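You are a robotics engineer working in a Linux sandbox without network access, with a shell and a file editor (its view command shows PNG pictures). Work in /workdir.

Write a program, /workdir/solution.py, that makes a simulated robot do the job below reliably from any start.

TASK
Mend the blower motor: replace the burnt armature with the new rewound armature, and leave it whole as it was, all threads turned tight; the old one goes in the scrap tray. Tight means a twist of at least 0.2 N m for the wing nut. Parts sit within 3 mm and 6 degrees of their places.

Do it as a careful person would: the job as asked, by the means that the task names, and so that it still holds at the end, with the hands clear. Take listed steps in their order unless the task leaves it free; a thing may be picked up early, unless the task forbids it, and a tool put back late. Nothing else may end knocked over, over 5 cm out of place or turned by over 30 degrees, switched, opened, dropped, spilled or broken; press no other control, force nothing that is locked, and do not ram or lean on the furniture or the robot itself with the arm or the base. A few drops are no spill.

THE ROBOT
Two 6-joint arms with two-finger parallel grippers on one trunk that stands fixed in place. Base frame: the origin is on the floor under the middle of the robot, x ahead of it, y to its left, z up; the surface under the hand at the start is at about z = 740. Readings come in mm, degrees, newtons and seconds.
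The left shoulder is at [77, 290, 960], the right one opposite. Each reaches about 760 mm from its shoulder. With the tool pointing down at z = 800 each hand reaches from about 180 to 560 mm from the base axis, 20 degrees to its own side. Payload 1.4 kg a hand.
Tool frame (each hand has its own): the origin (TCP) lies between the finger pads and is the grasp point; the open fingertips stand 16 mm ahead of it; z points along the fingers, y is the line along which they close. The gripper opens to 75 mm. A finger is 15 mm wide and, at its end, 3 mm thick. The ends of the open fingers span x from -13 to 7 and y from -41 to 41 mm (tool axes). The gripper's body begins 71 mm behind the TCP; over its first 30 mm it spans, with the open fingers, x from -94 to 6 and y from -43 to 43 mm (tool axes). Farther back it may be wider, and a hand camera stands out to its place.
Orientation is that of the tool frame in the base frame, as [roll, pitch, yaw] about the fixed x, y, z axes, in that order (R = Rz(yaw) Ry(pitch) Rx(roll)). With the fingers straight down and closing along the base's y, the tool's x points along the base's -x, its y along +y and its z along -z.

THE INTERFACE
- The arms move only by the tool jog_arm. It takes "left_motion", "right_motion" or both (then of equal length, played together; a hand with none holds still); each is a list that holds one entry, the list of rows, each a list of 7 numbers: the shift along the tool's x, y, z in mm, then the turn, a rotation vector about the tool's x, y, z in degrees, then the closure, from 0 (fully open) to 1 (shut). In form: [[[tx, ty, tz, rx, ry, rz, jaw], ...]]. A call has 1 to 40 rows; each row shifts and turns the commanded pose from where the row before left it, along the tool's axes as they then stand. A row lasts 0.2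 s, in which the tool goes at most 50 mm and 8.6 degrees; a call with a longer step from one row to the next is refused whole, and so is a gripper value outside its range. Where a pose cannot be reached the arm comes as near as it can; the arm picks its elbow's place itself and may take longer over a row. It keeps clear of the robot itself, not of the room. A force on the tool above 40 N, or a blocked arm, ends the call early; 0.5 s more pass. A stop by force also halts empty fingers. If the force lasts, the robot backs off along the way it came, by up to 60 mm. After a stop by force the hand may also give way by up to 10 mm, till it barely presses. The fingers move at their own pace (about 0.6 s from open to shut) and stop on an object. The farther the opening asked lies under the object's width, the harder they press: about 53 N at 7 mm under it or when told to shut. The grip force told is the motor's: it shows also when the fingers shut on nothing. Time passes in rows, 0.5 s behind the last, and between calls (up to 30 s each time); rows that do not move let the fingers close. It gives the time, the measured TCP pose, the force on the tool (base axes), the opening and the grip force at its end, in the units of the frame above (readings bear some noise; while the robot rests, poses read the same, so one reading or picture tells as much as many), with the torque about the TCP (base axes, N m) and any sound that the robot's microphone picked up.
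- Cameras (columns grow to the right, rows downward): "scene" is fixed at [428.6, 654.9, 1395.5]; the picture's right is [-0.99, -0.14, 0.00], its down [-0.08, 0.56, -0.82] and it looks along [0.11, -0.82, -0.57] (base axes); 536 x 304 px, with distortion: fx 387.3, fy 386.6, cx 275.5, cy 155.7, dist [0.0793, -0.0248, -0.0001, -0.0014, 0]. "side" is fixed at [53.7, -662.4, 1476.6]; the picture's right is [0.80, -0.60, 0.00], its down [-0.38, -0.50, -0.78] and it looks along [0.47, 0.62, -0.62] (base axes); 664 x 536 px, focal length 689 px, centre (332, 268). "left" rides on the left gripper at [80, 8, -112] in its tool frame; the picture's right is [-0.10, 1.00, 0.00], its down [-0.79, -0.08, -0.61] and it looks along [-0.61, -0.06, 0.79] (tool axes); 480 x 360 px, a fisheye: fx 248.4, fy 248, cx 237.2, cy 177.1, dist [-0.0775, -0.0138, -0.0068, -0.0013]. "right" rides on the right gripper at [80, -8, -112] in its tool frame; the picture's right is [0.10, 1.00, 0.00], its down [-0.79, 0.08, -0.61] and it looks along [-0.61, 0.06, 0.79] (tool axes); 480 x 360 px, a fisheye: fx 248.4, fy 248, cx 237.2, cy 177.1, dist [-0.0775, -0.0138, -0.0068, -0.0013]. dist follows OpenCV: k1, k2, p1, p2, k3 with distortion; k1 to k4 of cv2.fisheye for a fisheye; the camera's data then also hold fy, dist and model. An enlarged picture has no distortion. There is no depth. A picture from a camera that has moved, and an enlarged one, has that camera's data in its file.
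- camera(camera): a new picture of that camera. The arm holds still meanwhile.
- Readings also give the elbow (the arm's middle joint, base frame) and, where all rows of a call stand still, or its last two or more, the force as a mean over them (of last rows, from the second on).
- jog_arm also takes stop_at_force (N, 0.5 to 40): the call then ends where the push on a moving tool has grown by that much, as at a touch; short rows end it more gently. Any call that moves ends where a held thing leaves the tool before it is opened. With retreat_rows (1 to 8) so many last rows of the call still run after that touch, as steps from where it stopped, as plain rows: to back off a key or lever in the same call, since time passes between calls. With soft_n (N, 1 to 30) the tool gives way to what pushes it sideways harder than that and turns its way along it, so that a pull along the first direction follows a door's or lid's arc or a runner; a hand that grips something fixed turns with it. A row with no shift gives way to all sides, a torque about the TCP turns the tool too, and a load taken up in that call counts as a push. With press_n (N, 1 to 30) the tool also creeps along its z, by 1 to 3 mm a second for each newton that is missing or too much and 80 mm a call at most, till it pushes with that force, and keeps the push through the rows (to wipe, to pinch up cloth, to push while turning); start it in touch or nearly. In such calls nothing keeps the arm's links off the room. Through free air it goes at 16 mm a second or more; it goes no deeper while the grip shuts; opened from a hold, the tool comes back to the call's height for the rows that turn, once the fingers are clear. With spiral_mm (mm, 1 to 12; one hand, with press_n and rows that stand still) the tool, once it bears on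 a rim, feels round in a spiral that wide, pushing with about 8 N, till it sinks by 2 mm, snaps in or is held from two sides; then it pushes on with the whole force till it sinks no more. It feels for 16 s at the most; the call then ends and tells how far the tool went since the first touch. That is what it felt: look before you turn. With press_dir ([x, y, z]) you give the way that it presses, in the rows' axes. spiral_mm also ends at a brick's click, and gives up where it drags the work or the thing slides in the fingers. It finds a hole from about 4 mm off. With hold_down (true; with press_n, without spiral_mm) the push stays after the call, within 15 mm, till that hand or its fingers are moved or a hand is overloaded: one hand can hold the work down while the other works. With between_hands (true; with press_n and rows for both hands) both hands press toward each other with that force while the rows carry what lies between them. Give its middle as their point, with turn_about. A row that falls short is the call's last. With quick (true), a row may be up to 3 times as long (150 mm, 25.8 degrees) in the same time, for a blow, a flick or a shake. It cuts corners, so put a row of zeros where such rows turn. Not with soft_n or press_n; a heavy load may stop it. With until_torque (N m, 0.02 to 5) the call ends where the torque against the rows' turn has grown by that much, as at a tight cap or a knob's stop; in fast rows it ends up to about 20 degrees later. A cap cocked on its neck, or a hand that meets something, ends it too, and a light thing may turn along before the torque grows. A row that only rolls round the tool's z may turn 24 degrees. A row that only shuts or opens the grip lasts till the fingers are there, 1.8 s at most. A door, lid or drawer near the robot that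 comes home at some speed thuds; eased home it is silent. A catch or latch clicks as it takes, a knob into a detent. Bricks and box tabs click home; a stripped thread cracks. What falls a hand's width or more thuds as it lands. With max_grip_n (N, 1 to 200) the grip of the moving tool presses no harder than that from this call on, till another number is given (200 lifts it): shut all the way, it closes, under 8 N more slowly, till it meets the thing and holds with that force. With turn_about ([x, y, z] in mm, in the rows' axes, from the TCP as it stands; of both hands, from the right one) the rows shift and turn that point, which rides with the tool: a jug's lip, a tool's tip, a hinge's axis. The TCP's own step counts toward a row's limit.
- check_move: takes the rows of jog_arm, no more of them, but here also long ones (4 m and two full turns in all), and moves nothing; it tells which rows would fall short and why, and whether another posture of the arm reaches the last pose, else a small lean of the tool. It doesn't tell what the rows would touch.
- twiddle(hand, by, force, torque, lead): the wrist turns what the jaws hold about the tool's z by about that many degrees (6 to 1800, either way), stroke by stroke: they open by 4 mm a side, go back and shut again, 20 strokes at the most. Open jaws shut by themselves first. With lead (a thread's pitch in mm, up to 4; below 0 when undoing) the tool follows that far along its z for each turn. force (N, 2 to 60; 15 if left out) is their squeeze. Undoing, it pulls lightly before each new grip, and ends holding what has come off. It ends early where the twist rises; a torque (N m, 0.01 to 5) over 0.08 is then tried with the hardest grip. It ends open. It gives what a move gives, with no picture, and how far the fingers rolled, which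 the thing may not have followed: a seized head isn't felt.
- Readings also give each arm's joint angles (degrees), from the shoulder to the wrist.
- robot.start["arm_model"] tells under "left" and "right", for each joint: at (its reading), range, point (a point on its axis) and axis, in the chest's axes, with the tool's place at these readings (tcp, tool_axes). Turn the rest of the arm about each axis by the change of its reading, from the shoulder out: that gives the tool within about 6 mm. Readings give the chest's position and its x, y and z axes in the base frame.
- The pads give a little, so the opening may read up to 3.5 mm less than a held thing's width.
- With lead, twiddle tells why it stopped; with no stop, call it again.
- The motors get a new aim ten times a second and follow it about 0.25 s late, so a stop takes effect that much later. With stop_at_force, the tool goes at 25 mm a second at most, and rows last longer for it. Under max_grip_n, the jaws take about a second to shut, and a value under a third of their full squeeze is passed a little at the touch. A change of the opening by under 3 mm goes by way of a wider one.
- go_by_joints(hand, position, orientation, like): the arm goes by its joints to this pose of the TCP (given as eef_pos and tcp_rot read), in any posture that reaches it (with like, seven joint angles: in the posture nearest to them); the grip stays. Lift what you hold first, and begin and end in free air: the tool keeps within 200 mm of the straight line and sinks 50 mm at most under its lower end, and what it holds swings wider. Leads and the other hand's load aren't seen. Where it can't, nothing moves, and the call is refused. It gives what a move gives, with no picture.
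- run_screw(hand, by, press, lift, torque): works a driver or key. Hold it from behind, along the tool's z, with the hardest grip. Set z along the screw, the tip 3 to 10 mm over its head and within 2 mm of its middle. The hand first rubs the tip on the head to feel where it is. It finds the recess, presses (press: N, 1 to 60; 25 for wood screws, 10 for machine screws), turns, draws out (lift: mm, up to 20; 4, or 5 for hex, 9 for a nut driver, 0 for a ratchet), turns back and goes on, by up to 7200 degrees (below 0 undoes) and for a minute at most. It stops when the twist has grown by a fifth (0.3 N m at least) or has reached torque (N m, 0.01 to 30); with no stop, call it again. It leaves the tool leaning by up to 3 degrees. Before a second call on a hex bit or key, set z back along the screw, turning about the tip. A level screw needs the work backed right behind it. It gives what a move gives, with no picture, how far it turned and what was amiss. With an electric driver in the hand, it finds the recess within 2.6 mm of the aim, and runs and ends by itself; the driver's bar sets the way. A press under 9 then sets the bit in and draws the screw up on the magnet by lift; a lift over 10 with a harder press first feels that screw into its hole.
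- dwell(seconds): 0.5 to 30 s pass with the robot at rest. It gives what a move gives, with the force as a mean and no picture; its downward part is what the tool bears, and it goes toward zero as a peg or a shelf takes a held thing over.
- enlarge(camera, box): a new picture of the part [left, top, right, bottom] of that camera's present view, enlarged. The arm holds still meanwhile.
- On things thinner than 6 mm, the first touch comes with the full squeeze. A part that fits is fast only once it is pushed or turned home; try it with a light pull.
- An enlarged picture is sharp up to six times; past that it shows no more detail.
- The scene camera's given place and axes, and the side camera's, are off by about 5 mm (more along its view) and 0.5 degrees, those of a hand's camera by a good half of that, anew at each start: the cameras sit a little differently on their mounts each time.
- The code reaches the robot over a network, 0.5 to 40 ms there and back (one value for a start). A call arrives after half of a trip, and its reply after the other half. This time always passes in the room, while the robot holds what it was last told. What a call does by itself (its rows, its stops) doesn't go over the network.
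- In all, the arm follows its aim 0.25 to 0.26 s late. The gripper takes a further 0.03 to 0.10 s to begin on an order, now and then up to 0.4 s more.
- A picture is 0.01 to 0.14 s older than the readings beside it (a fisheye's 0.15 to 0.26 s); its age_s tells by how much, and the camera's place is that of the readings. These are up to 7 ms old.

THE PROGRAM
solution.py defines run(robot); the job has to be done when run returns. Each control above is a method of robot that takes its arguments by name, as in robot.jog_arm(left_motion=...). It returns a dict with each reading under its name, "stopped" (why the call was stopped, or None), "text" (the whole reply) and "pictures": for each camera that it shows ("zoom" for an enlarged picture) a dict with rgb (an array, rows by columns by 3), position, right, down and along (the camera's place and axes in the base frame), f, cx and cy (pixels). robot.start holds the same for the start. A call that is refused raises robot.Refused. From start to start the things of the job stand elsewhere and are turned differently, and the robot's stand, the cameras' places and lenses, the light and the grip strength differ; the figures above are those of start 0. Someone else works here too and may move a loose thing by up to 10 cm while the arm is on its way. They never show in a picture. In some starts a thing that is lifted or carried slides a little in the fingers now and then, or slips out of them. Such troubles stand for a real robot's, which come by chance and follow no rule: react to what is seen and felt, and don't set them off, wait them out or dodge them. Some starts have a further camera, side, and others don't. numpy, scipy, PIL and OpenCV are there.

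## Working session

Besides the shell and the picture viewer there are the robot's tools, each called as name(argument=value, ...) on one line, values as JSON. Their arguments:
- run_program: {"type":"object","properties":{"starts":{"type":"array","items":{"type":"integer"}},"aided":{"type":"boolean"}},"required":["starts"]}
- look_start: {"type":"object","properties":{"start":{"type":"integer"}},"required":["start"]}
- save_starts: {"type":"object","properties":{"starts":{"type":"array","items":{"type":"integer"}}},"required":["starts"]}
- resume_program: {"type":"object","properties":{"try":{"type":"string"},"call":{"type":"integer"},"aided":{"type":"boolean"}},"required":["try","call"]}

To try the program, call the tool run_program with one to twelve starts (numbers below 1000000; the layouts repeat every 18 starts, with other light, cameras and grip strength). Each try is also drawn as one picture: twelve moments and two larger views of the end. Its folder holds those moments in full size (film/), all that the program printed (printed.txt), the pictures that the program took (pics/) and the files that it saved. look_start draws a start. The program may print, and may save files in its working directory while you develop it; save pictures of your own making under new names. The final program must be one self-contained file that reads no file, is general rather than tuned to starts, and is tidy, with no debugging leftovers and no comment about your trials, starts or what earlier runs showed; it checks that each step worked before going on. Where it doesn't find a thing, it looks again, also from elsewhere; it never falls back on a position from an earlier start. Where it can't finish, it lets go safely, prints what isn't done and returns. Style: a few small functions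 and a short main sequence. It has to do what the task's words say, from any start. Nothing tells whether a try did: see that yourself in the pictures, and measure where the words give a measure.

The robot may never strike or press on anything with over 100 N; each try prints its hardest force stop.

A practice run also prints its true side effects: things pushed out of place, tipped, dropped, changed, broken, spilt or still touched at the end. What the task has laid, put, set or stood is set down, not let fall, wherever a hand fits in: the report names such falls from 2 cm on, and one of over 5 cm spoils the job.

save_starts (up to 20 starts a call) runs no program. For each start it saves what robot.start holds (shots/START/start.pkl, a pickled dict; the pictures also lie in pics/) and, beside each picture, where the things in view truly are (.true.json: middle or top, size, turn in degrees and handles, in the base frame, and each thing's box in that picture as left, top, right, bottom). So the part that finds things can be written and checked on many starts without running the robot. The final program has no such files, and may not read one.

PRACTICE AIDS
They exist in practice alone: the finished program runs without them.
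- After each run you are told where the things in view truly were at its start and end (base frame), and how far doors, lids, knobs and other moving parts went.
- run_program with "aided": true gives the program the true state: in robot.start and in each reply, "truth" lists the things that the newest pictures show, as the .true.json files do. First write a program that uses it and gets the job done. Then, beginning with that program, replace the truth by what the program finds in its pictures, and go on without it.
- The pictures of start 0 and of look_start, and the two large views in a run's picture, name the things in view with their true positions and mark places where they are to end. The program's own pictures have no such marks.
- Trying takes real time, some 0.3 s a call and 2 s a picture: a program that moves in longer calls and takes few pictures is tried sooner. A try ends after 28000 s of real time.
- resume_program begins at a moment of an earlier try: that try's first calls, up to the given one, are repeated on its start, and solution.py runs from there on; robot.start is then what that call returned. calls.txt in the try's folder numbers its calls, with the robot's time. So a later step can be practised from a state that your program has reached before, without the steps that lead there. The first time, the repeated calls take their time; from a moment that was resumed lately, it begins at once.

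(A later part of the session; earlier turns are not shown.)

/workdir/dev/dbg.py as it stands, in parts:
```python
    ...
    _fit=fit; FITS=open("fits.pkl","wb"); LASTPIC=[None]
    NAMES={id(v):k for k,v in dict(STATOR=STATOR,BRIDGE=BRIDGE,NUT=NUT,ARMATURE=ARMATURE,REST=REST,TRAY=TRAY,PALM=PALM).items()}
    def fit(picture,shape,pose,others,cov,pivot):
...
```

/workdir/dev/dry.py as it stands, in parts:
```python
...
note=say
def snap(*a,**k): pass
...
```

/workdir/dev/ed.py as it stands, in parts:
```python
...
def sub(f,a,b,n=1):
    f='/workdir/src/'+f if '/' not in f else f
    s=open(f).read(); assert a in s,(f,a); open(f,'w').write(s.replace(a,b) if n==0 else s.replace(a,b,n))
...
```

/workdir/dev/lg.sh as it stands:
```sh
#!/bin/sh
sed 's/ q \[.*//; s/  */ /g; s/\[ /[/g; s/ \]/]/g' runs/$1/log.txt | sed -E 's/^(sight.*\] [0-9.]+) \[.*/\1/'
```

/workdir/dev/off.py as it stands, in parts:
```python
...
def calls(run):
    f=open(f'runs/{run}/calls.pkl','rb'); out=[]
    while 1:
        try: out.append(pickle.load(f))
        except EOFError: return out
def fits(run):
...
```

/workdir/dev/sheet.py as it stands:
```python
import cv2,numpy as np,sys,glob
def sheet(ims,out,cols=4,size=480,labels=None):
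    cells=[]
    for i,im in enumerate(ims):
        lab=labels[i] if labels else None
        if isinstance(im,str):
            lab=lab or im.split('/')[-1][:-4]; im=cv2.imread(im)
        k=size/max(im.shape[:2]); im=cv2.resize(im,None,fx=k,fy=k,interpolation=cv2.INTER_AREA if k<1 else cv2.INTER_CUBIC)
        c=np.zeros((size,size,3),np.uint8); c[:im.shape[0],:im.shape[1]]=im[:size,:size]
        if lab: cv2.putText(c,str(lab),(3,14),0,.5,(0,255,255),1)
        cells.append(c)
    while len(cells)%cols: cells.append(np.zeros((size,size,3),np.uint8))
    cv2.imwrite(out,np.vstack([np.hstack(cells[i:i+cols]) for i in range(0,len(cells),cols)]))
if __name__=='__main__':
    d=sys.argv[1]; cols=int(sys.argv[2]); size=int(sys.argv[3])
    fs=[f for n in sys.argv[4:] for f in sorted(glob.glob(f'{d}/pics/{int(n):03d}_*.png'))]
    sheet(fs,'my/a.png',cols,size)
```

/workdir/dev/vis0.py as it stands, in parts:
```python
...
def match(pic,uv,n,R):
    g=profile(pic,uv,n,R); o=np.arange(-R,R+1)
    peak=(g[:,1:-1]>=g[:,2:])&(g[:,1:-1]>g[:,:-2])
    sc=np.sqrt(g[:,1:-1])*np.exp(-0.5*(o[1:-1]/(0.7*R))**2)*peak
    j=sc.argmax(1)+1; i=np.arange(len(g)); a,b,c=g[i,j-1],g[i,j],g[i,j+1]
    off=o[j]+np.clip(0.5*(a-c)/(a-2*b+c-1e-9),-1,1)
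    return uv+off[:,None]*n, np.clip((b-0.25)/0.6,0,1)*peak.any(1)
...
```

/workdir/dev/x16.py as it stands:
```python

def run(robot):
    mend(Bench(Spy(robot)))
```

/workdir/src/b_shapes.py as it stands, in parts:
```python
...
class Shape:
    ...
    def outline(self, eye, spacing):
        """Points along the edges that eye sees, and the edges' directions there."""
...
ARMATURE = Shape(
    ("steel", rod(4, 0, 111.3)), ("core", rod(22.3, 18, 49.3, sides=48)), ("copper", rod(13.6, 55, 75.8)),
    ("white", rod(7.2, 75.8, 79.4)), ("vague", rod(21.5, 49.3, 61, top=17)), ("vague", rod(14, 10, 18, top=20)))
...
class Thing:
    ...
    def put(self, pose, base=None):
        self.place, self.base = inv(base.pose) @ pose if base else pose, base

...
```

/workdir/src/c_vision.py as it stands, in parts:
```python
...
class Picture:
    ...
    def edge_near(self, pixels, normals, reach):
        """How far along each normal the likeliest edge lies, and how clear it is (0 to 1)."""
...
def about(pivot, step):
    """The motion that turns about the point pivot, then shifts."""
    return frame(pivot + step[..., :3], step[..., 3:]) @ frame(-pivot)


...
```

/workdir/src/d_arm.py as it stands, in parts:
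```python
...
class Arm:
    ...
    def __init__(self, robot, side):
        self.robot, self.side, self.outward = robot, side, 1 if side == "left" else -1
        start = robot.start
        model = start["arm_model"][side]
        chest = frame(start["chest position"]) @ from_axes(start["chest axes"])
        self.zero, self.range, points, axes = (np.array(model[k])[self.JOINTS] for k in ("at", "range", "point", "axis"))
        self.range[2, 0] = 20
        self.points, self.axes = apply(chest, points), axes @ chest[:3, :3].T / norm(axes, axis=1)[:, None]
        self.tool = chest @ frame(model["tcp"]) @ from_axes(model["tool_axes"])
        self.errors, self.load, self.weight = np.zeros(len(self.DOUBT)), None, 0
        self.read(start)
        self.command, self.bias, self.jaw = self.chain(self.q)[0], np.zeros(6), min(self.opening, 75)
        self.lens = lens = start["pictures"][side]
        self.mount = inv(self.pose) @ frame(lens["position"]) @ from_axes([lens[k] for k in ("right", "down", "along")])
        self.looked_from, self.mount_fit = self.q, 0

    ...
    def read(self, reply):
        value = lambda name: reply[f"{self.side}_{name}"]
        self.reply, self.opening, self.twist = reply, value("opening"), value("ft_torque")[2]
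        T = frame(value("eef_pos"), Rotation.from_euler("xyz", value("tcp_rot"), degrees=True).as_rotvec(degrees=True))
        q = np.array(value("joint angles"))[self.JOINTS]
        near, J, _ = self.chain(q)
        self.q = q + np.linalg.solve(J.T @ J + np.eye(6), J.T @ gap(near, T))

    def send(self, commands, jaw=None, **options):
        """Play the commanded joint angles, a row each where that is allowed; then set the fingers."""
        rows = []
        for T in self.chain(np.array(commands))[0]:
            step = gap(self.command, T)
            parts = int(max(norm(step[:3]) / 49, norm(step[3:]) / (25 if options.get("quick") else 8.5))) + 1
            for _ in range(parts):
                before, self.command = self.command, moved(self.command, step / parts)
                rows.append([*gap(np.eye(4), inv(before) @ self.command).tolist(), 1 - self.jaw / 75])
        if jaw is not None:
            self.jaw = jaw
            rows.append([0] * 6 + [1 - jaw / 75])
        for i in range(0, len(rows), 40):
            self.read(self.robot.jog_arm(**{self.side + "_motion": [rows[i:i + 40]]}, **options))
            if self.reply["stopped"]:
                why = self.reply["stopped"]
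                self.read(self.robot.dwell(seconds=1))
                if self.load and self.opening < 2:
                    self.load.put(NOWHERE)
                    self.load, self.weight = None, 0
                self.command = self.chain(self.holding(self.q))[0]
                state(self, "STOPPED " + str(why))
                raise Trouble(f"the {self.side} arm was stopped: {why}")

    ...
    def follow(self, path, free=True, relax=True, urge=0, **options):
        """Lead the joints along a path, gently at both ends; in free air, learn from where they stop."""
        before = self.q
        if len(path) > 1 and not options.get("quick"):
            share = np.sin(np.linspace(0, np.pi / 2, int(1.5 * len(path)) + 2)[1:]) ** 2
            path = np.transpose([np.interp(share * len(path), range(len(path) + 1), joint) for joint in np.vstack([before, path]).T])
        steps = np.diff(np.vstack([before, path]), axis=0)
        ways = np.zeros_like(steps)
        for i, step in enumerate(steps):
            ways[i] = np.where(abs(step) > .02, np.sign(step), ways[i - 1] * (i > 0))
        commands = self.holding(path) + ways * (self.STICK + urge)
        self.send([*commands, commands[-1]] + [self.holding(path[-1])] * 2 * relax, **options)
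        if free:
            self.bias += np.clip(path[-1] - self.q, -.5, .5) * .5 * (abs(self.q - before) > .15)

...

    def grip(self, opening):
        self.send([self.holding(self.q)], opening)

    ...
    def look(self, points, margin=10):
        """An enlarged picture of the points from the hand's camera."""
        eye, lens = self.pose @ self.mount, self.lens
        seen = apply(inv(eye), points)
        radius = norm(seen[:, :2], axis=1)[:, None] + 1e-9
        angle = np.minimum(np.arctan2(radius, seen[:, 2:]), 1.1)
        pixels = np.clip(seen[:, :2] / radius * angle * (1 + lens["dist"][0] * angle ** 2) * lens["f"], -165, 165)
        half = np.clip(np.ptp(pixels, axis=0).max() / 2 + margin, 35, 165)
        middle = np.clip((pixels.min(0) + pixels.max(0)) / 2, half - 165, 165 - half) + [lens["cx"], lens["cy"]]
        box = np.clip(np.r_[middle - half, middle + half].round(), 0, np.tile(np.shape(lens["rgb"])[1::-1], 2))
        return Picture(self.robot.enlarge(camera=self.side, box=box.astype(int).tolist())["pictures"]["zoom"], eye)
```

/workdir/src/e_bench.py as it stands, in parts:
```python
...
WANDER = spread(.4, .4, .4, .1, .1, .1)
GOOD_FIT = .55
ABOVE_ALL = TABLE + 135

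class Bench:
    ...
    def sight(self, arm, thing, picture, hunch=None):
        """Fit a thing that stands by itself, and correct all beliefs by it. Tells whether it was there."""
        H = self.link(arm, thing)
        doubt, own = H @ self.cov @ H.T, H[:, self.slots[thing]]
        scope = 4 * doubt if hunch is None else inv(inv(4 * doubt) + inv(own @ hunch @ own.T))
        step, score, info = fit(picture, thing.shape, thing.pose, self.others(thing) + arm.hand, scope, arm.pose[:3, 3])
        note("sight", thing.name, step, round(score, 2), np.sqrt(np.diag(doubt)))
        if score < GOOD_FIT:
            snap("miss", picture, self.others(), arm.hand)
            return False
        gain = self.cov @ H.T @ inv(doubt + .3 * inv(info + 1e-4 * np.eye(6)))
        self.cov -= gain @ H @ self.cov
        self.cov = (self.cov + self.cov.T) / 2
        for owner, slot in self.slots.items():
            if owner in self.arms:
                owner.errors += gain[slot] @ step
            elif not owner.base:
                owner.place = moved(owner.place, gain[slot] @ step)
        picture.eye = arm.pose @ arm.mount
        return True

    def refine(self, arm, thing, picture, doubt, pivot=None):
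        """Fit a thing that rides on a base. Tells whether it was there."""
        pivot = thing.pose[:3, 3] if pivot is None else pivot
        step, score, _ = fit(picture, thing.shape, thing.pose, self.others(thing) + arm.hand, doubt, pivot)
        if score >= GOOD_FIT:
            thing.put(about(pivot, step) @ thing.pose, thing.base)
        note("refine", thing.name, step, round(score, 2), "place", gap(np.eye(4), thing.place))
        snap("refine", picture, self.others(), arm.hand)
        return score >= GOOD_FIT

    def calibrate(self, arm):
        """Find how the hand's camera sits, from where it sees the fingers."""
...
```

```bash
cd /workdir; ls -d runs/034*; for s in 23 36 34; do echo "=== $s"; sh dev/lg.sh 034_start$s | cut -c1-190 | head -60; done
```

```text
runs/034_start19
runs/034_start21
runs/034_start23
runs/034_start24
runs/034_start25
runs/034_start30
runs/034_start31
runs/034_start32
runs/034_start33
runs/034_start34
runs/034_start35
runs/034_start36
=== 23
travel right [270. -300. 1020.] level 1013 spare 20.0 [40. 40.]
travel left [380. 90. 990.] level 990 spare 20.0 [40. 40.]
mount left [0.19 -1.26 4.9 -0.02 0.02 -0.08] 0.6977965
hunches motor [[456, 176], [700, 96]] [0.13 0.19]
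 turns [0.25 0.27 0.24 0.23 0.24 0.4 0.39 0.22 0.21 0.21 0.25 0.27 0.26 0.36 0.23 0.26 0.26 0.36 0.27 0.18 0.19 0.2 0.24 0.28] in view True 40
sight motor [-24.91 -1.23 -11.12 0.51 -4.01 0.1] 0.34
 turns [0.81 0.82 0.84 0.22 0.34 0.28 0.38 0.4 0.3 0.32 0.25 0.79 0.79 0.82 0.83 0.26 0.31 0.29 0.45 0.36 0.26 0.29 0.26 0.81] in view True 40
sight motor [13.14 -4.03 -6.27 1.14 3.76 0.06] 0.85
sight motor [0.01 -0.14 1.05 0.04 -0.02 0.03] 0.81
found motor [499.99 181.56 793.75] [0. -0. 1.] 3.0
hunches scrap tray [[552, -248]] [0.32]
 turns [0.78 0.78 0.41 0.14 0.12 0.37 0.44 0.45 0.12 0.16 0.31 0.77] in view False 40
hunches rest [[512, -40]] [0.2]
 turns [0.69 0.69 0.69 0.23 0.27 0.32 0.31 0.25 0.25 0.26 0.29 0.7] in view True 40
sight rest [2.31 -1.49 -0.09 0.4 0.09 -0.37] 0.68
sight rest [-0.07 -0.53 0.31 0.11 0.04 0.05] 0.68
found rest [512.58 -38.83 749.03] [0. -0. 1.] -176.0
hunches new armature [[512, 312]] [0.25]
 turns [0.67 0.31 0.23 0.34 0.45 0.48 0.45 0.36 0.3 0.31 0.33 0.35 0.3 0.3 0.25 0.26 0.33 0.46 0.44 0.3 0.27 0.3 0.32 0.36 0.25] in view True 40
sight new armature [3.87 -5.41 -2.56 -0.32 -0.28 1.78] 0.67
sight new armature [1.51 -0.58 -0.79 0. -0.12 0.41] 0.66
found new armature [523.7 324.43 795.4] [-0. 0. 1.] -1.0
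travel left [270. 300. 1020.] level 996 spare 5.0 [25. 25.]
travel right [380. -90. 990.] level 990 spare 5.0 [25. 25.]
mount right [-0.49 -1.18 7.79 0.23 0.08 -0.12] 0.61542934
sight motor [-22.35 -1.81 -0.62 1.24 -0.49 -2.65] 0.82
sight rest [1.43 0.19 -1.8 0.1 0.06 0.07] 0.78
hunches scrap tray [[536, -252]] [0.33]
 turns [0.83 0.83 0.44 0.38 0.2 0.46 0.48 0.37 0.3 0.15 0.32 0.82] in view True 40
sight scrap tray [-4.67 -2.03 -3.73 0.51 -0.62 0.3] 0.82
sight scrap tray [-0.23 -0.01 -1.81 -0.08 -0.3 -0.05] 0.75
found scrap tray [525. -249.29 754.71] [-0. -0. 1.] 2.0
plan new armature ('left', 23, 'lean', 30)
travel right [270. -300. 1020.] level 995 spare 5.0 [25. 25.]
travel left [380. 90. 990.] level 990 spare 5.0 [25. 25.]
sight motor [0.93 -1.15 2.79 0.31 -0.24 -0.06] 0.88
sight rest [0.11 -0.36 -0.18 0.11 0.1 -0.08] 0.74
sight new armature [-0.4 0.93 -0.89 -0.07 -0.06 -0.29] 0.65
travel left [510.02 311.92 883.21] level 891 spare 0.4 [25. 6.51]
sight new armature [9.96 -3.69 -0.09 -0.62 -0.19 -0.17] 0.73
sight new armature [-0.21 0.22 -1.27 -0.04 0.15 -1.11] 0.7
#43 84s at grip at [539.75 313.61 844.18] [-0.05 -0.27 -0.09 -0.04 0.05 0.05] F [1.3, -0.4, 0.7] M [-0.03, 0.01, 0.01] o 36.1 0.1
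#44 85s shut at [539.75 313.61 844.19] [-0.05 -0.27 -0.08 0.04 0.05 0.08] F [0.4, 0.1, 0.2] M [-0.07, 0.02, 0.01] o 7.1 60.1
#45 87s lifted at [536.59 313.79 859.19] [-3.16 0.18 -4.99 -0.15 0.82 0.11] F [0.6, -0.4, -5.3] M [0.0, 0.03, 0.01] o 7.4 60.1
refine new armature [0.63 -0.25 -0.9 -0.89 -0.13 0.14] 0.72 place [47.86 -1.55 94.27 -0.38 -150.28 -1.17]
lower new armature tool z [0.49 0.01 -0.87] y [0.01 1. 0.02] axis [0. -0. 1.]
travel left [502.11 -3.28 883.74] level 981 spare 2.0 [14.85 19.8]
sight rest [12.03 -4.86 13.1 -1.43 -2.1 0.39] 0.73
refine new armature [0.55 0.12 -0.57 -0.31 -0.46 0.19] 0.74 place [46.87 -2.04 95.41 -0.75 -150.73 -1.53]
 aim [-16.63 7.85 16.31 1.34 1.7 0.14]
sight rest [-1.7 -0.18 -1.01 0.05 0.11 -0.06] 0.09
TROUBLE 54 the rest is not where it was
DUMP trouble54.pkl 54
travel left [380. 90. 990.] level 981 spare 6.6 [26.61 40.]
sight motor [-3.21 4.06 -0.87 0.71 0.86 0.67] 0.8
hunches rest [[508, -48]] [0.21]
 turns [0.71 0.71 0.72 0.25 0.11 0.28 0.34 0.3 0.22 0.27 0.7 0.7] in view True 40
sight rest [2.88 0.19 1.03 -0.02 0.06 -0.48] 0.69
sight rest [0.04 -0.18 0.66 0.08 0.12 0.02] 0.7
found rest [508.07 -53.2 749.2] [0. -0. 1.] 1.0
=== 36
travel right [270. -300. 1020.] level 1012 spare 20.0 [40. 40.]
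travel left [380. 90. 990.] level 990 spare 20.0 [40. 40.]
mount left [-4.62 3.18 6.46 0.24 0.18 -0.07] 0.75464433
hunches motor [[472, 80]] [0.15]
 turns [0.82 0.8 0.8 0.24 0.25 0.35 0.35 0.28 0.25 0.24 0.25 0.76 0.79 0.77 0.25 0.25 0.23 0.37 0.39 0.37 0.23 0.3 0.29 0.8] in view True 40
sight motor [8.42 -5.66 -2.54 1.63 2.44 0.01] 0.84
sight motor [-0.06 -0.07 0.39 -0.01 -0.05 0.02] 0.85
found motor [504.37 76.84 793.75] [0. -0. 1.] 1.0
hunches scrap tray [[540, -364]] [0.29]
 turns [0.82 0.79 0.26 0.2 0.24 0.71 0.69 0.71 0.24 0.18 0.16 0.82] in view False 40
hunches rest [[504, -132]] [0.24]
 turns [0.86 0.86 0.36 0.29 0.24 0.43 0.33 0.33 0.25 0.28 0.86 0.86] in view True 40
sight rest [0.45 -0.99 -0.32 0.21 0.18 0.06] 0.85
sight rest [0.38 0.18 -0. -0.03 0.06 -0.01] 0.87
found rest [507.51 -144.71 749.] [0. -0. 1.] -179.0
hunches new armature [[632, 120]] [0.23]
 turns [0.81 0.32 0.26 0.5 0.49 0.47 0.22 0.22 0.3 0.36 0.4 0.32 0.37 0.35 0.38 0.38 0.42 0.41 0.35 0.29 0.33 0.4 0.41 0.33 0.35] in view True 40
sight new armature [-3.02 19.19 -3.85 0.37 -0.03 -4.45] 0.8
sight new armature [-0.48 1.9 -1.82 0.15 -0.15 -0.5] 0.79
found new armature [648.99 123.55 795.1] [-0. -0. 1.] 1.0
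travel left [270. 300. 1020.] level 994 spare 5.0 [25. 25.]
travel right [380. -90. 990.] level 990 spare 5.0 [25. 25.]
mount right [2.51 -0.55 1.9 0.03 0.1 0.07] 0.7770598
sight motor [-6.65 -10.69 -1.71 -2.14 2.2 1.88] 0.81
sight rest [0.1 -0.11 -1.74 0.35 0.18 0.15] 0.85
hunches scrap tray [[548, -356]] [0.31]
 turns [0.76 0.76 0.31 0.23 0.26 0.42 0.44 0.41 0.16 0.16 0.7 0.77] in view True 40
sight scrap tray [-4.38 -0.9 -2.11 0.36 -0.69 0.1] 0.77
sight scrap tray [-0.25 -0.74 -1.98 -0. -0.35 -0.02] 0.77
found scrap tray [535.51 -348.91 754.83] [-0. -0. 1.] -178.0
plan new armature ('left', 21, 'lean', 40)
travel right [270. -300. 1020.] level 995 spare 5.0 [25. 25.]
travel left [380. 90. 990.] level 990 spare 5.0 [25. 25.]
sight motor [-0.49 0.23 3.21 -0.05 -0.32 0.04] 0.88
sight rest [0.21 -0.02 -0.04 -0.05 0.04 -0.03] 0.89
sight new armature [-0.19 -2.27 -1.46 -0.06 0.16 0.57] 0.8
travel left [621.64 111.79 877.23] level 891 spare 2.0 [25. 7.67]
sight new armature [-2.45 -6.65 -4.18 -0.1 -0.29 -0.7] 0.77
sight new armature [-1.24 0.56 -0.72 -0.25 -0.01 0.25] 0.75
#40 74s at grip at [651.95 117.71 843.2] [0.81 -0.31 0.39 0. -0.07 -0.02] F [-1.8, 0.5, -0.4] M [0.01, 0.03, -0.01] o 36.0 0.0
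#41 75s shut at [652.13 116.91 843.81] [0.99 -1.12 0.99 -0.04 -0.11 -0.03] F [-4.0, 2.0, -0.5] M [-0.03, -0.03, 0.01] o 7.5 53.1
#42 78s lifted at [649.71 117.44 854.91] [-2.43 0.53 -8.9 0.39 0.81 0.11] F [1.0, -0.6, -3.5] M [0.01, 0.08, -0.02] o 7.5 53.0
refine new armature [-0.24 -1.14 -0.2 -0.57 -0.15 -0.47] 0.79 place [64.02 -1.01 83.46 0.3 -140.03 -0.84]
lower new armature tool z [0.62 -0.15 -0.77] y [0.24 0.97 0.01] axis [0. 0. 1.]
travel left [508.97 -102.32 883.39] level 980 spare 2.0 [9.66 19.8]
sight rest [13.15 -8.52 4.49 -1.62 -1.9 1.29] 0.49
TROUBLE 48 the rest is not where it was
DUMP trouble48.pkl 48
travel left [380. 90. 990.] level 980 spare 15.2 [36.67 40.]
sight motor [1.12 1.4 2.07 -0.03 -0.19 0.23] 0.85
hunches rest [[512, -136]] [0.23]
 turns [0.88 0.87 0.87 0.29 0.27 0.37 0.38 0.28 0.28 0.29 0.88 0.87] in view True 40
sight rest [0.39 0.12 -0.03 -0.05 0.18 0.06] 0.87
sight rest [0.08 -0.06 0.19 0. 0.06 0.02] 0.83
found rest [513.31 -148.4 749.08] [0. 0. 1.] -180.0
lower new armature tool z [0.62 -0.15 -0.77] y [0.25 0.97 0.01] axis [0. 0. 1.]
travel left [508.71 -102.21 883.07] level 980 spare 2.0 [40. 19.8]
sight rest [15.85 1.31 5.26 -0.16 -1.86 2.24] 0.33
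TROUBLE 59 the rest is not where it was
DUMP trouble59.pkl 59
=== 34
travel right [270. -300. 1020.] level 1012 spare 20.0 [40. 40.]
travel left [380. 90. 990.] level 990 spare 20.0 [40. 40.]
mount left [2.1 -2.83 -2.71 0.14 0.19 0.08] 0.7869797
hunches motor [[428, 256], [700, 64]] [0.14 0.19]
 turns [0.26 0.25 0.24 0.22 0.28 0.36 0.21 0.22 0.22 0.26 0.22 0.26 0.22 0.22 0.22 0.24 0.21 0.33 0.3 0.21 0.23 0.22 0.2 0.27] in view True 40
sight motor [7.72 16.76 0.21 -6.11 0.46 0.16] 0.39
 turns [0.83 0.84 0.51 0.22 0.24 0.28 0.33 0.34 0.38 0.3 0.34 0.78 0.82 0.82 0.52 0.26 0.26 0.4 0.43 0.43 0.33 0.29 0.3 0.81] in view True 40
sight motor [2.5 -1.55 -0.68 0.48 0.7 -0.03] 0.85
sight motor [-0.38 -0.09 -0.13 0.04 -0.05 0.01] 0.87
found motor [445.06 273.64 793.75] [0. -0. 1.] 2.0
hunches scrap tray [[484, -156]] [0.3]
 turns [0.74 0.74 0.35 0.1 0.23 0.37 0.32 0.25 0.24 0.15 0.37 0.74] in view True 40
sight scrap tray [-2.96 -2.71 -2.75 0.77 -0.56 0.04] 0.75
sight scrap tray [-0.7 -0.42 -0.78 0.04 -0.22 0.01] 0.75
found scrap tray [478.6 -147.83 754.78] [-0. -0. 1.] -178.0
hunches rest [[452, 36], [516, -308], [688, -416]] [0.13 0.08 0.08]
 turns [0.73 0.73 0.36 0.26 0.27 0.31 0.36 0.32 0.29 0.29 0.29 0.79] in view True 40
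sight rest [0.5 -0.43 -0.08 0.01 0.19 0.21] 0.71
sight rest [0.58 -0.47 0.09 0.09 0.16 0.06] 0.72
found rest [449.97 51.79 749.03] [0. -0. 1.] -178.0
hunches new armature [[344, 152]] [0.14]
 turns [0.73 0.31 0.36 0.25 0.33 0.34 0.34 0.34 0.26 0.31 0.38 0.36 0.32 0.33 0.25 0.27 0.31 0.3 0.41 0.28 0.23 0.17 0.32 0.25 0.28] in view True 25
sight new armature [-2.58 -2.28 -0.46 0.08 0.07 -0.43] 0.69
sight new armature [1.5 1.31 -0.22 -0.08 -0.12 1.43] 0.59
found new armature [349.78 163.79 795.59] [0. -0. 1.] 5.0
plan new armature ('left', 25, 'lean', 10)
travel left [340.45 163. 890.12] level 891 spare 2.0 [25. 6.99]
sight new armature [8.07 2.16 -5.35 -0.45 0.35 0.55] 0.55
sight new armature [-1.07 0.61 0.43 0.06 0.09 -0.09] 0.54
TROUBLE 24 the new armature is not where it was
DUMP trouble24.pkl 24
travel left [380. 90. 990.] level 891 spare 20.0 [40. 40.]
sight motor [-0.59 -1. 3.24 0.12 -0.17 -0.17] 0.86
sight scrap tray [-0.82 0.85 -0.75 0.15 -0.29 -0.01] 0.77
sight rest [0.15 0.35 0.11 0.06 0.14 0.01] 0.77
hunches new armature [[368, 164]] [0.15]
 turns [0.63 0.35 0.27 0.29 0.38 0.34 0.39 0.29 0.27 0.31 0.35 0.31 0.38 0.27 0.24 0.28 0.39 0.47 0.34 0.32 0.2 0.28 0.23 0.33 0.23] in view True 23
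sight new armature [-2.15 -2.47 -0.66 0.21 -0.18 0.96] 0.64
sight new armature [0.07 0.33 -0.5 -0. -0.1 0.31] 0.62
found new armature [375.89 175.32 795.55] [-0. -0. 1.] -2.0
plan new armature ('left', 25, 'lean', 10)
travel left [366.46 175.52 890.08] level 891 spare 2.0 [25. 6.99]
sight new armature [-0.39 1.17 0.28 -0.01 0.07 0.23] 0.58
sight new armature [-0.58 -0.35 -0.13 -0.24 0.14 -0.11] 0.55
TROUBLE 39 the new armature is not where it was
DUMP trouble39.pkl 39
travel left [380. 90. 990.] level 891 spare 20.0 [40. 40.]
sight motor [0.66 -1.33 1.42 -0.27 0.06 -0.05] 0.86
sight scrap tray [-0.25 -0.09 -0.44 0.06 -0.15 0.06] 0.74
sight rest [0.63 -0.29 0.07 -0.04 0.1 -0.04] 0.82
hunches new armature [[364, 168]] [0.15]
 turns [0.72 0.35 0.31 0.28 0.38 0.35 0.34 0.26 0.26 0.35 0.4 0.35 0.35 0.31 0.32 0.3 0.41 0.48 0.37 0.3 0.22 0.31 0.25 0.34 0.34] in view True 28
sight new armature [2.29 3.49 -1.12 -0.48 -0.41 0.51] 0.72
sight new armature [2.64 1.46 -0.73 -0.28 -0.12 1.56] 0.7
found new armature [373.28 175.8 795.46] [-0. 0. 1.] 0.0
plan new armature ('left', 25, 'lean', 10)
travel left [363.73 175.97 889.98] level 891 spare 2.0 [25. 6.99]
sight new armature [-0.19 -0.4 0.58 0.5 0.39 -1.15] 0.57
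sight new armature [-0.82 0.39 0.21 -0.06 0.17 -0.26] 0.52
TROUBLE 54 the new armature is not where it was
```

```bash
cd /workdir; export PYTHONPATH=$PYTHONPATH:dev; cat > /tmp/a.py <<'E'
from off import *
for run,a,b in (('034_start23',44,55),('034_start36',41,60)):
    C=calls(run)
    for i in range(a,b):
        n,kw,r=C[i]
        rows=len(kw['left_motion'][0]) if 'left_motion' in kw else 0
        print(i+1,n,rows,r.get('t'),r.get('left_eef_pos'),r.get('left_tcp_rot'),r.get('left_joint angles'),r.get('left_force'), r.get('stopped'))
    print()
print(C[47][2]['text'])
E
python3 /tmp/a.py; ls runs/034_start23/pics | head -80
```

```text
45 jog_arm 10 87.3 [524.7, 306.6, 848.9] [-177.6, 25.6, 177.8] [-1.9, 34.0, 0.0, 91.7, 28.9, 85.8, -3.7] [0.6, -0.4, -5.3] None
46 jog_arm 4 88.6 [525.1, 306.8, 850.2] [-177.6, 25.7, 177.8] [-2.0, 33.8, 0.0, 91.6, 29.0, 85.8, -3.7] [0.8, -0.3, -4.5] None
47 enlarge 0 None None None None None None
48 jog_arm 10 91.6 [525.8, 305.6, 964.7] [-177.4, 24.8, 177.9] [-1.9, 30.5, 0.0, 70.1, 54.9, 85.8, -3.6] [-0.6, -0.5, -5.3] None
49 jog_arm 26 97.3 [492.3, -1.0, 966.0] [179.5, 27.3, -177.8] [37.6, 55.6, 0.0, 26.3, 76.8, 107.4, 36.5] [-1.6, 2.2, -4.6] None
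50 jog_arm 8 99.5 [487.0, 2.3, 874.5] [178.3, 26.5, -178.1] [37.8, 49.1, 0.0, 59.3, 51.7, 107.9, 36.9] [-4.7, 4.1, -5.3] None
51 enlarge 0 None None None None None None
52 jog_arm 10 102.6 [502.4, -7.5, 878.0] [-180.0, 28.1, -177.8] [37.5, 51.8, 0.0, 54.1, 51.7, 107.5, 36.2] [0.1, -0.1, -5.0] None
53 jog_arm 4 103.9 [502.7, -6.5, 877.8] [-179.9, 28.1, -177.7] [37.4, 51.7, 0.0, 54.3, 51.6, 107.5, 36.2] [2.3, -1.6, -2.9] None
54 enlarge 0 None None None None None None
55 jog_arm 0 105.2 [502.7, -6.4, 877.7] [-180.0, 28.1, -177.7] [37.4, 51.7, 0.0, 54.3, 51.6, 107.5, 36.2] [0.9, -1.1, -3.8] None

42 jog_arm 10 77.9 [634.1, 116.4, 848.3] [178.4, 37.2, 179.5] [20.3, 59.9, 0.0, 49.6, 35.4, 103.3, 16.0] [1.0, -0.6, -3.5] None
43 jog_arm 4 79.3 [636.4, 116.3, 850.6] [178.6, 37.8, 179.7] [20.2, 59.9, 0.0, 49.2, 35.2, 103.3, 16.0] [-1.3, 0.6, -4.0] None
44 enlarge 0 None None None None None None
45 jog_arm 10 82.2 [640.2, 116.1, 978.8] [-178.6, 43.4, -178.2] [20.1, 57.9, 0.0, 26.2, 54.3, 103.5, 16.2] [4.3, -2.2, -2.3] None
46 jog_arm 13 85.5 [494.8, -99.2, 969.8] [179.9, 40.4, 165.4] [46.4, 59.3, 0.0, 23.5, 61.3, 110.0, 25.3] [2.8, -3.4, -2.9] None
47 jog_arm 8 87.7 [490.8, -91.7, 875.1] [176.9, 37.4, 164.0] [46.3, 55.4, 0.0, 51.3, 41.3, 110.7, 25.5] [-5.0, 4.5, -5.8] None
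48 enlarge 0 None None None None None None
49 jog_arm 0 88.9 [492.0, -93.0, 877.6] [177.2, 37.7, 164.2] [46.3, 55.5, 0.0, 50.9, 41.3, 110.7, 25.5] [-4.4, 5.3, -4.7] None
50 jog_arm 8 91.1 [492.6, -93.3, 961.4] [178.6, 39.6, 165.1] [46.3, 56.4, 0.0, 30.7, 58.3, 110.6, 25.4] [-0.9, 1.1, -5.5] None
51 jog_arm 19 95.4 [366.6, 95.6, 984.9] [177.7, 7.1, 179.8] [32.6, 25.8, 0.0, 70.8, 78.6, 95.7, 32.4] [1.3, -0.5, -3.6] None
52 enlarge 0 None None None None None None
53 enlarge 0 None None None None None None
54 enlarge 0 None None None None None None
55 enlarge 0 None None None None None None
56 enlarge 0 None None None None None None
57 jog_arm 20 104.4 [497.3, -96.9, 966.3] [179.6, 40.4, 165.7] [46.1, 59.0, 0.0, 25.0, 60.4, 110.4, 25.4] [-0.3, -0.1, -5.4] None
58 jog_arm 8 106.5 [492.9, -92.5, 880.3] [177.5, 38.1, 164.5] [46.2, 54.9, 0.0, 51.5, 40.7, 110.6, 25.4] [-6.6, 7.7, -5.4] None
59 enlarge 0 None None None None None None
60 jog_arm 0 107.8 [494.7, -95.1, 886.0] [177.8, 38.5, 164.6] [46.3, 55.4, 0.0, 49.5, 41.8, 110.6, 25.4] [-2.6, 3.6, -4.8] None

1.48 times; it has an f, cx and cy of its own
000_left.json
000_left.png
000_right.json
000_right.png
000_scene.json
000_scene.png
000_side.json
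000_side.png
007_zoom.json
007_zoom.png
008_zoom.json
008_zoom.png
010_zoom.json
010_zoom.png
011_zoom.json
011_zoom.png
013_zoom.json
013_zoom.png
015_zoom.json
015_zoom.png
016_zoom.json
016_zoom.png
017_zoom.json
017_zoom.png
018_zoom.json
018_zoom.png
019_zoom.json
019_zoom.png
021_zoom.json
021_zoom.png
022_zoom.json
022_zoom.png
023_zoom.json
023_zoom.png
030_zoom.json
030_zoom.png
031_zoom.json
031_zoom.png
032_zoom.json
032_zoom.png
033_zoom.json
033_zoom.png
034_zoom.json
034_zoom.png
035_zoom.json
035_zoom.png
036_zoom.json
036_zoom.png
040_zoom.json
040_zoom.png
041_zoom.json
041_zoom.png
043_zoom.json
043_zoom.png
044_zoom.json
044_zoom.png
048_zoom.json
048_zoom.png
050_zoom.json
050_zoom.png
060_zoom.json
060_zoom.png
065_zoom.json
065_zoom.png
069_zoom.json
069_zoom.png
074_zoom.json
074_zoom.png
075_zoom.json
075_zoom.png
076_zoom.json
076_zoom.png
077_zoom.json
077_zoom.png
078_zoom.json
078_zoom.png
082_zoom.json
082_zoom.png
087_zoom.json
087_zoom.png
```

```bash
cd /workdir; export PYTHONPATH=$PYTHONPATH:dev; sed -n 40,64p runs/034_start36/calls.txt | cut -c1-150; cat > /tmp/a.py <<'E'
from off import *
C=calls('034_start36')
print(C[47][2])
for i in (46,57):
    print(np.array(C[i][1]['left_motion'][0])); print(C[i][2]['text'])
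E
python3 /tmp/a.py; ls runs/034_start36/pics | tr '\n' ' '
```

```text
40 74.1 s jog_arm
41 75.4 s jog_arm
42 77.9 s jog_arm
43 79.3 s jog_arm
44 79.3 s enlarge
45 82.2 s jog_arm
46 85.5 s jog_arm
47 87.7 s jog_arm
48 87.7 s enlarge
49 88.9 s jog_arm
50 91.1 s jog_arm
51 95.4 s jog_arm
52 95.4 s enlarge
53 95.8 s enlarge
54 95.8 s enlarge
55 96.2 s enlarge
56 99.4 s enlarge
57 104.4 s jog_arm
58 106.5 s jog_arm
59 106.5 s enlarge
60 107.8 s jog_arm
61 109.9 s jog_arm
62 114.2 s jog_arm
63 114.2 s enlarge
64 114.5 s enlarge
{'stopped': None, 'text': '1.48 times; it has an f, cx and cy of its own', '1.48 times; it has an f, cx and cy of its own': ''}
[[11.66  0.33 13.05 -0.81  1.33  0.64  1.  ]
 [16.63  2.93 18.85 -1.43  1.98  0.47  1.  ]
 [ 9.94 -0.28 11.38  0.51 -1.07 -0.47  1.  ]
 [15.01 -0.31 16.93 -0.    0.    0.    1.  ]
 [ 6.09  0.18  6.19 -0.    0.    0.    1.  ]
 [ 0.    0.    0.   -0.    0.    0.    1.  ]
 [ 4.26 -1.57  2.42  0.11  0.62  0.66  1.  ]
 [-0.   -0.    0.    0.    0.   -0.    1.  ]]
t: 87.7
left_eef_pos: [490.8, -91.7, 875.1]
left_tcp_rot: [176.9, 37.4, 164.0]
left_force: [-5.0, 4.5, -5.8]
left_ft_torque: [0.02, 0.03, -0.02]
left_opening: 7.5
left_grasp_force: 53.2
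left_joint angles: [46.3, 55.4, 0.0, 51.3, 41.3, 110.7, 25.5]
left_elbow: [224.1, 127.9, 1110.1]
right_eef_pos: [260.5, -302.7, 1015.1]
right_tcp_rot: [-179.2, 7.8, -178.5]
right_force: [1.1, -0.4, -0.3]
right_ft_torque: [0.0, 0.02, 0.02]
right_opening: 75.1
right_grasp_force: 0.0
right_joint angles: [0.0, -12.6, 0.0, 106.8, 77.9, 90.5, -1.5]
right_elbow: [23.1, -300.0, 1217.8]
left joints allow a turn about the tool's z of: [140.0, -90.0]
chest position: [-0.0, -0.1, 960.0]
chest axes: [[1.0, 0.0, -0.0001], [0.0, 1.0, 0.0], [0.0001, 0.0, 1.0]]
[[11.27  0.09 10.49 -0.83  1.38  0.75  1.  ]
 [18.04 -0.28 18.82 -1.05  2.    0.99  1.  ]
 [ 9.75 -0.41 11.38  0.51 -1.08 -0.47  1.  ]
 [14.97 -0.39 16.94 -0.    0.    0.    1.  ]
 [ 6.09  0.15  6.19 -0.    0.    0.    1.  ]
 [-0.    0.   -0.   -0.   -0.    0.    1.  ]
 [ 3.14  0.93  3.46 -0.1   0.62  0.11  1.  ]
 [ 0.   -0.    0.   -0.    0.   -0.    1.  ]]
t: 106.5
left_eef_pos: [492.9, -92.5, 880.3]
left_tcp_rot: [177.5, 38.1, 164.5]
left_force: [-6.6, 7.7, -5.4]
left_ft_torque: [-0.01, -0.04, 0.03]
left_opening: 7.5
left_grasp_force: 53.4
left_joint angles: [46.2, 54.9, 0.0, 51.5, 40.7, 110.6, 25.4]
left_elbow: [223.1, 130.1, 1112.2]
right_eef_pos: [260.3, -302.9, 1014.9]
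right_tcp_rot: [-179.3, 7.8, -178.5]
right_force: [0.8, 0.5, 0.7]
right_ft_torque: [-0.03, -0.02, -0.01]
right_opening: 75.1
right_grasp_force: 0.0
right_joint angles: [0.0, -12.6, 0.0, 106.9, 77.9, 90.5, -1.5]
right_elbow: [23.1, -300.0, 1217.8]
left joints allow a turn about the tool's z of: [140.0, -90.0]
chest position: [-0.0, -0.1, 960.0]
chest axes: [[1.0, 0.0, -0.0001], [0.0, 1.0, 0.0], [0.0001, 0.0, 1.0]]
000_left.json 000_left.png 000_right.json 000_right.png 000_scene.json 000_scene.png 000_side.json 000_side.png 008_zoom.json 008_zoom.png 009_zoom.json 009_zoom.png 010_zoom.json 010_zoom.png 011_zoom.json 011_zoom.png 013_zoom.json 013_zoom.png 014_zoom.json 014_zoom.png 015_zoom.json 015_zoom.png 016_zoom.json 016_zoom.png 017_zoom.json 017_zoom.png 019_zoom.json 019_zoom.png 020_zoom.json 020_zoom.png 021_zoom.json 021_zoom.png 028_zoom.json 028_zoom.png 029_zoom.json 029_zoom.png 030_zoom.json 030_zoom.png 031_zoom.json 031_zoom.png 032_zoom.json 032_zoom.png 033_zoom.json 033_zoom.png 034_zoom.json 034_zoom.png 038_zoom.json 038_zoom.png 039_zoom.json 039_zoom.png 041_zoom.json 041_zoom.png 042_zoom.json 042_zoom.png 047_zoom.json 047_zoom.png 049_zoom.json 049_zoom.png 056_zoom.json 056_zoom.png 061_zoom.json 061_zoom.png 066_zoom.json 066_zoom.png 067_zoom.json 067_zoom.png 068_zoom.json 068_zoom.png 069_zoom.json 069_zoom.png 071_zoom.json 071_zoom.png 075_zoom.json 075_zoom.png 080_zoom.json 080_zoom.png 081_zoom.json 081_zoom.png 082_zoom.json 082_zoom.png 083_zoom.json 083_zoom.png 084_zoom.json 084_zoom.png 089_zoom.json 089_zoom.png 092_zoom.json 092_zoom.png 099_zoom.json 099_zoom.png 111_zoom.json 111_zoom.png 
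```

```bash
cd /workdir; export PYTHONPATH=$PYTHONPATH:dev; ls runs/*/fits.pkl | tr '\n' ' '; du -sh runs; df -h . | tail -1; cat > /tmp/a.py <<'E'
import glob,re,collections,numpy as np
D=collections.defaultdict(list)
for f in sorted(glob.glob('runs/03[0-4]*/log.txt')):
    for l in open(f):
        m=re.match(r'(sight|refine) ([a-z ]+) \[.*?\] ([0-9.]+)',l)
        if m: D[m[1],m[2]].append(float(m[3]))
for k,v in sorted(D.items()):
    print(k,len(v),np.histogram(v,np.arange(0,1.01,.05))[0])
E
python3 /tmp/a.py
```

```text
runs/034_start19/fits.pkl runs/034_start21/fits.pkl runs/034_start23/fits.pkl runs/034_start24/fits.pkl runs/034_start25/fits.pkl runs/034_start30/fits.pkl runs/034_start31/fits.pkl runs/034_start32/fits.pkl runs/034_start33/fits.pkl runs/034_start34/fits.pkl runs/034_start35/fits.pkl runs/034_start36/fits.pkl 1.7G	runs
/dev/vda        252G  3.3G   78G   4% /
('refine', 'brush bridge') 48 [ 0  0  0  0  0  0  0  0  0  0  0  0  0  0  1  6 27 11  3  0]
('refine', 'burnt armature') 60 [ 8  1  5  7 10  1  0  0  0  0  0  2  2  3  3  6 10  2  0  0]
('refine', 'new armature') 166 [ 0  0  0  1  1  0  0  0  0  0  0  4  6 40 55 42 13  4  0  0]
('refine', 'wing nut') 170 [ 0  0  0  0  0  0  0  0  0  0  0  0  0  0  3  6 30 57 72  2]
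('sight', 'brush bridge') 19 [1 0 0 0 0 0 0 0 0 0 0 0 0 0 0 3 9 5 1 0]
('sight', 'burnt armature') 52 [ 1  0  0  1  1  2  6  5  3 12  6  5  0  1  2  2  5  0  0  0]
('sight', 'motor') 412 [  2   0   0   0   0   3   2   3   2   0   0   0   0   4   7  21 134 162
  72   0]
('sight', 'new armature') 192 [ 2  0  0  0  0  2  2  0  0  1  3 19 18 69 27 33 15  1  0  0]
('sight', 'rest') 274 [  2   2   2   0   1   0   1   0   1   1   0   0   0  38 113  63  38   8
   4   0]
('sight', 'scrap tray') 104 [ 0  0  0  0  0  0  0  1  0  0  0  0  0  6 12 70 15  0  0  0]
('sight', 'wing nut') 36 [ 1  0  0  0  0  0  0  0  0  0  0  0  0  0  2  5 16 12  0  0]
```

```bash
cd /workdir; export PYTHONPATH=$PYTHONPATH:dev; cat > /tmp/a.py <<'E'
from off import *
ims=[]
for run in ('034_start34','034_start21','034_start25','034_start23'):
    n=0
    for d in fits(run):
        if d['name']=='ARMATURE' and d['who'].startswith(('sight<see','refine')) and .4<d['score']<.62 and n<2:
            n+=1
            p=d['pic']; pose=about(d['pivot'],d['step'])@d['pose']
            pts,px,nn=p.outline(d['shape'],pose,d['others'])
            off,cl=p.edge_near(px,nn,3)
            im=cv2.resize(np.ascontiguousarray(p.rgb[:,:,::-1]),None,fx=1.3,fy=1.3,interpolation=cv2.INTER_CUBIC)
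            for q,o,c in zip(px,off,cl):
                col=(0,0,255) if abs(o)>1.5 else (0,int(255*c),0) if c>.5 else (255,0,0)
                cv2.circle(im,(int((q[0]+.5)*1.3),int((q[1]+.5)*1.3)),1,col,-1)
            cv2.putText(im,f"{run} {d['score']:.2f} cl {cl.mean():.2f} in {np.mean(abs(off)<1.5):.2f}",(5,20),0,.6,(0,0,0),2)
            f=f'/tmp/f{len(ims)}.png'; cv2.imwrite(f,im); ims.append(f); print(p.rgb.shape)
sheet(ims[:6],'my/arm_fit.png',3,(600,600))
E
python3 /tmp/a.py; cat dev/sheet.py
```

```text
(480, 480, 3)
(480, 480, 3)
(480, 480, 3)
(480, 480, 3)
import cv2,numpy as np,sys,glob
def sheet(ims,out,cols=4,size=480,labels=None):
    cells=[]
    for i,im in enumerate(ims):
        lab=labels[i] if labels else None
        if isinstance(im,str):
            lab=lab or im.split('/')[-1][:-4]; im=cv2.imread(im)
        k=size/max(im.shape[:2]); im=cv2.resize(im,None,fx=k,fy=k,interpolation=cv2.INTER_AREA if k<1 else cv2.INTER_CUBIC)
        c=np.zeros((size,size,3),np.uint8); c[:im.shape[0],:im.shape[1]]=im[:size,:size]
        if lab: cv2.putText(c,str(lab),(3,14),0,.5,(0,255,255),1)
        cells.append(c)
    while len(cells)%cols: cells.append(np.zeros((size,size,3),np.uint8))
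    cv2.imwrite(out,np.vstack([np.hstack(cells[i:i+cols]) for i in range(0,len(cells),cols)]))
if __name__=='__main__':
    d=sys.argv[1]; cols=int(sys.argv[2]); size=int(sys.argv[3])
    fs=[f for n in sys.argv[4:] for f in sorted(glob.glob(f'{d}/pics/{int(n):03d}_*.png'))]
    sheet(fs,'my/a.png',cols,size)Traceback (most recent call last):
  File "/tmp/a.py", line 17, in <module>
    sheet(ims[:6],'my/arm_fit.png',3,(600,600))
    ~~~~~^^^^^^^^^^^^^^^^^^^^^^^^^^^^^^^^^^^^^^
  File "/workdir/dev/sheet.py", line 8, in sheet
    k=size/max(im.shape[:2]); im=cv2.resize(im,None,fx=k,fy=k,interpolation=cv2.INTER_AREA if k<1 else cv2.INTER_CUBIC)
      ~~~~^~~~~~~~~~~~~~~~~~
TypeError: unsupported operand type(s) for /: 'tuple' and 'int'
```

```bash
cd /workdir; export PYTHONPATH=$PYTHONPATH:dev; sed -i 's/3,(600,600))/2,624)/' /tmp/a.py; python3 /tmp/a.py
```

```text
(480, 480, 3)
(480, 480, 3)
(480, 480, 3)
(480, 480, 3)
```

View /workdir/my/arm_fit.png

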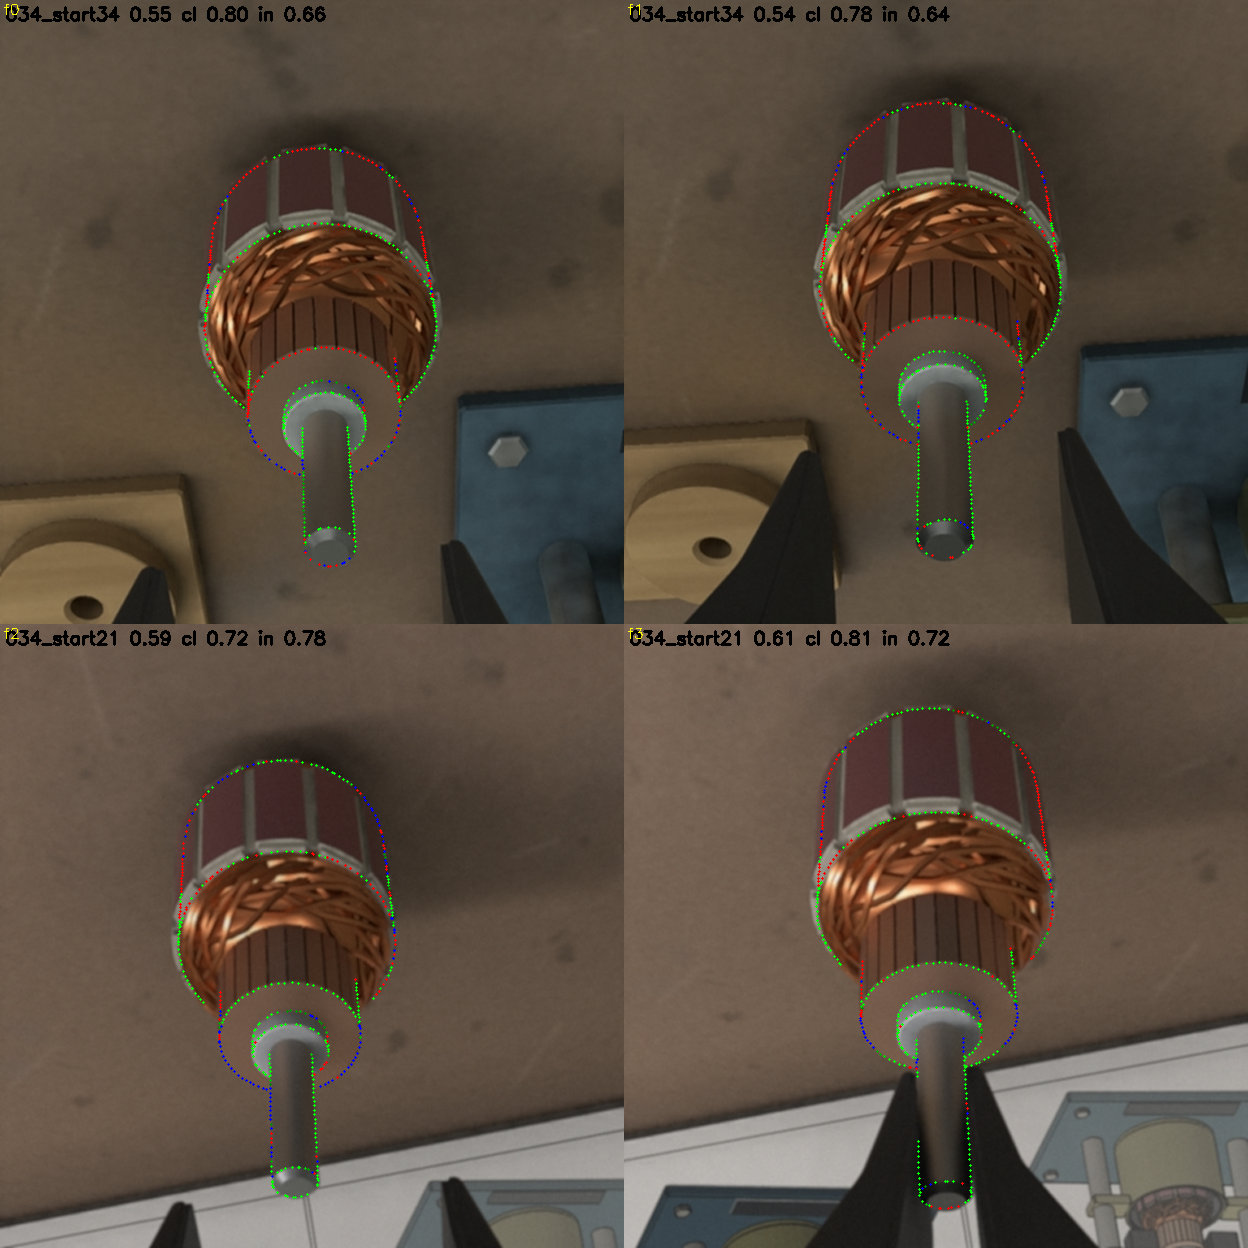

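```bash
cd /workdir; export PYTHONPATH=$PYTHONPATH:dev; cat dev/ed.py; cat > /tmp/e.py <<'E'
from ed import *
sub('src/d_arm.py','''            share = np.sin(np.linspace(0, np.pi / 2, int(1.5 * len(path)) + 2)[1:]) ** 2
''','''            rows = max(len(path), abs(path[-1] - before).max() / 3.5)
            share = np.sin(np.linspace(0, np.pi / 2, int(1.5 * rows) + 2)[1:]) ** 2
''')
sub('src/d_arm.py','''    def grip(self, opening):''','''    def calm(self):
        """Wait until the arm has stopped swaying."""
        for _ in range(8):
            if not self.steady:
                before = self.q
                self.read(self.robot.dwell(seconds=.5))
                self.steady = abs(self.q - before).max() < .08
                self.steady or note("  sway", self.q - before)

    def grip(self, opening):''')
sub('src/d_arm.py','''        eye, lens = self.pose @ self.mount, self.lens
''','''        self.calm()
        eye, lens = self.pose @ self.mount, self.lens
''')
sub('src/d_arm.py','''        rows = []
        for T in self.chain''','''        rows, self.steady = [], False
        for T in self.chain''')
sub('src/d_arm.py','self.looked_from, self.mount_fit = self.q, 0','self.looked_from, self.mount_fit, self.steady = self.q, 0, True')
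sub('src/e_bench.py','''GOOD_FIT = .55
''','''GOOD_FIT, FAINT_FIT = .55, .42  # share of an outline that must show; an armature's is faint
''')
sub('src/e_bench.py','''        if score < GOOD_FIT:
            snap("miss"''','''        if score < (FAINT_FIT if thing.shape is ARMATURE and hunch is None else GOOD_FIT):
            snap("miss"''')
sub('src/e_bench.py','''        if score >= GOOD_FIT:
            thing.put(about(pivot, step) @ thing.pose, thing.base)''','''        there = score >= (FAINT_FIT if thing.shape is ARMATURE else GOOD_FIT)
        if there:
            thing.put(about(pivot, step) @ thing.pose, thing.base)''')
sub('src/e_bench.py','''        return score >= GOOD_FIT

    def calibrate''','''        return there

    def calibrate''')
E
python3 /tmp/e.py; grep -n dwell dev/dry.py; ./build.sh dev/x16.py; V=TROUBLE timeout 500 python3 dev/dry.py dev/x16.py 0 | tail
```

```text
import re
def sub(f,a,b,n=1):
    f='/workdir/src/'+f if '/' not in f else f
    s=open(f).read(); assert a in s,(f,a); open(f,'w').write(s.replace(a,b) if n==0 else s.replace(a,b,n))
def cut(f,name,new=''):
    """Replace a top-level function or a method by new text."""
    f='/workdir/src/'+f; s=open(f).read()
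    m=re.search(r'^( *)def '+name+r'\(.*?(?=^\1\S|^\S|\Z)',s,flags=re.S|re.M); assert m,name
    body=m.group(0); tail=body[len(body.rstrip('\n')):]
    open(f,'w').write(s[:m.start()]+(new.strip('\n')+tail if new else '')+s[m.end():])
0
The motor is mended.
    {'pics': 83, 'calls': 376, 'rows': 3167.0} 19 s
```

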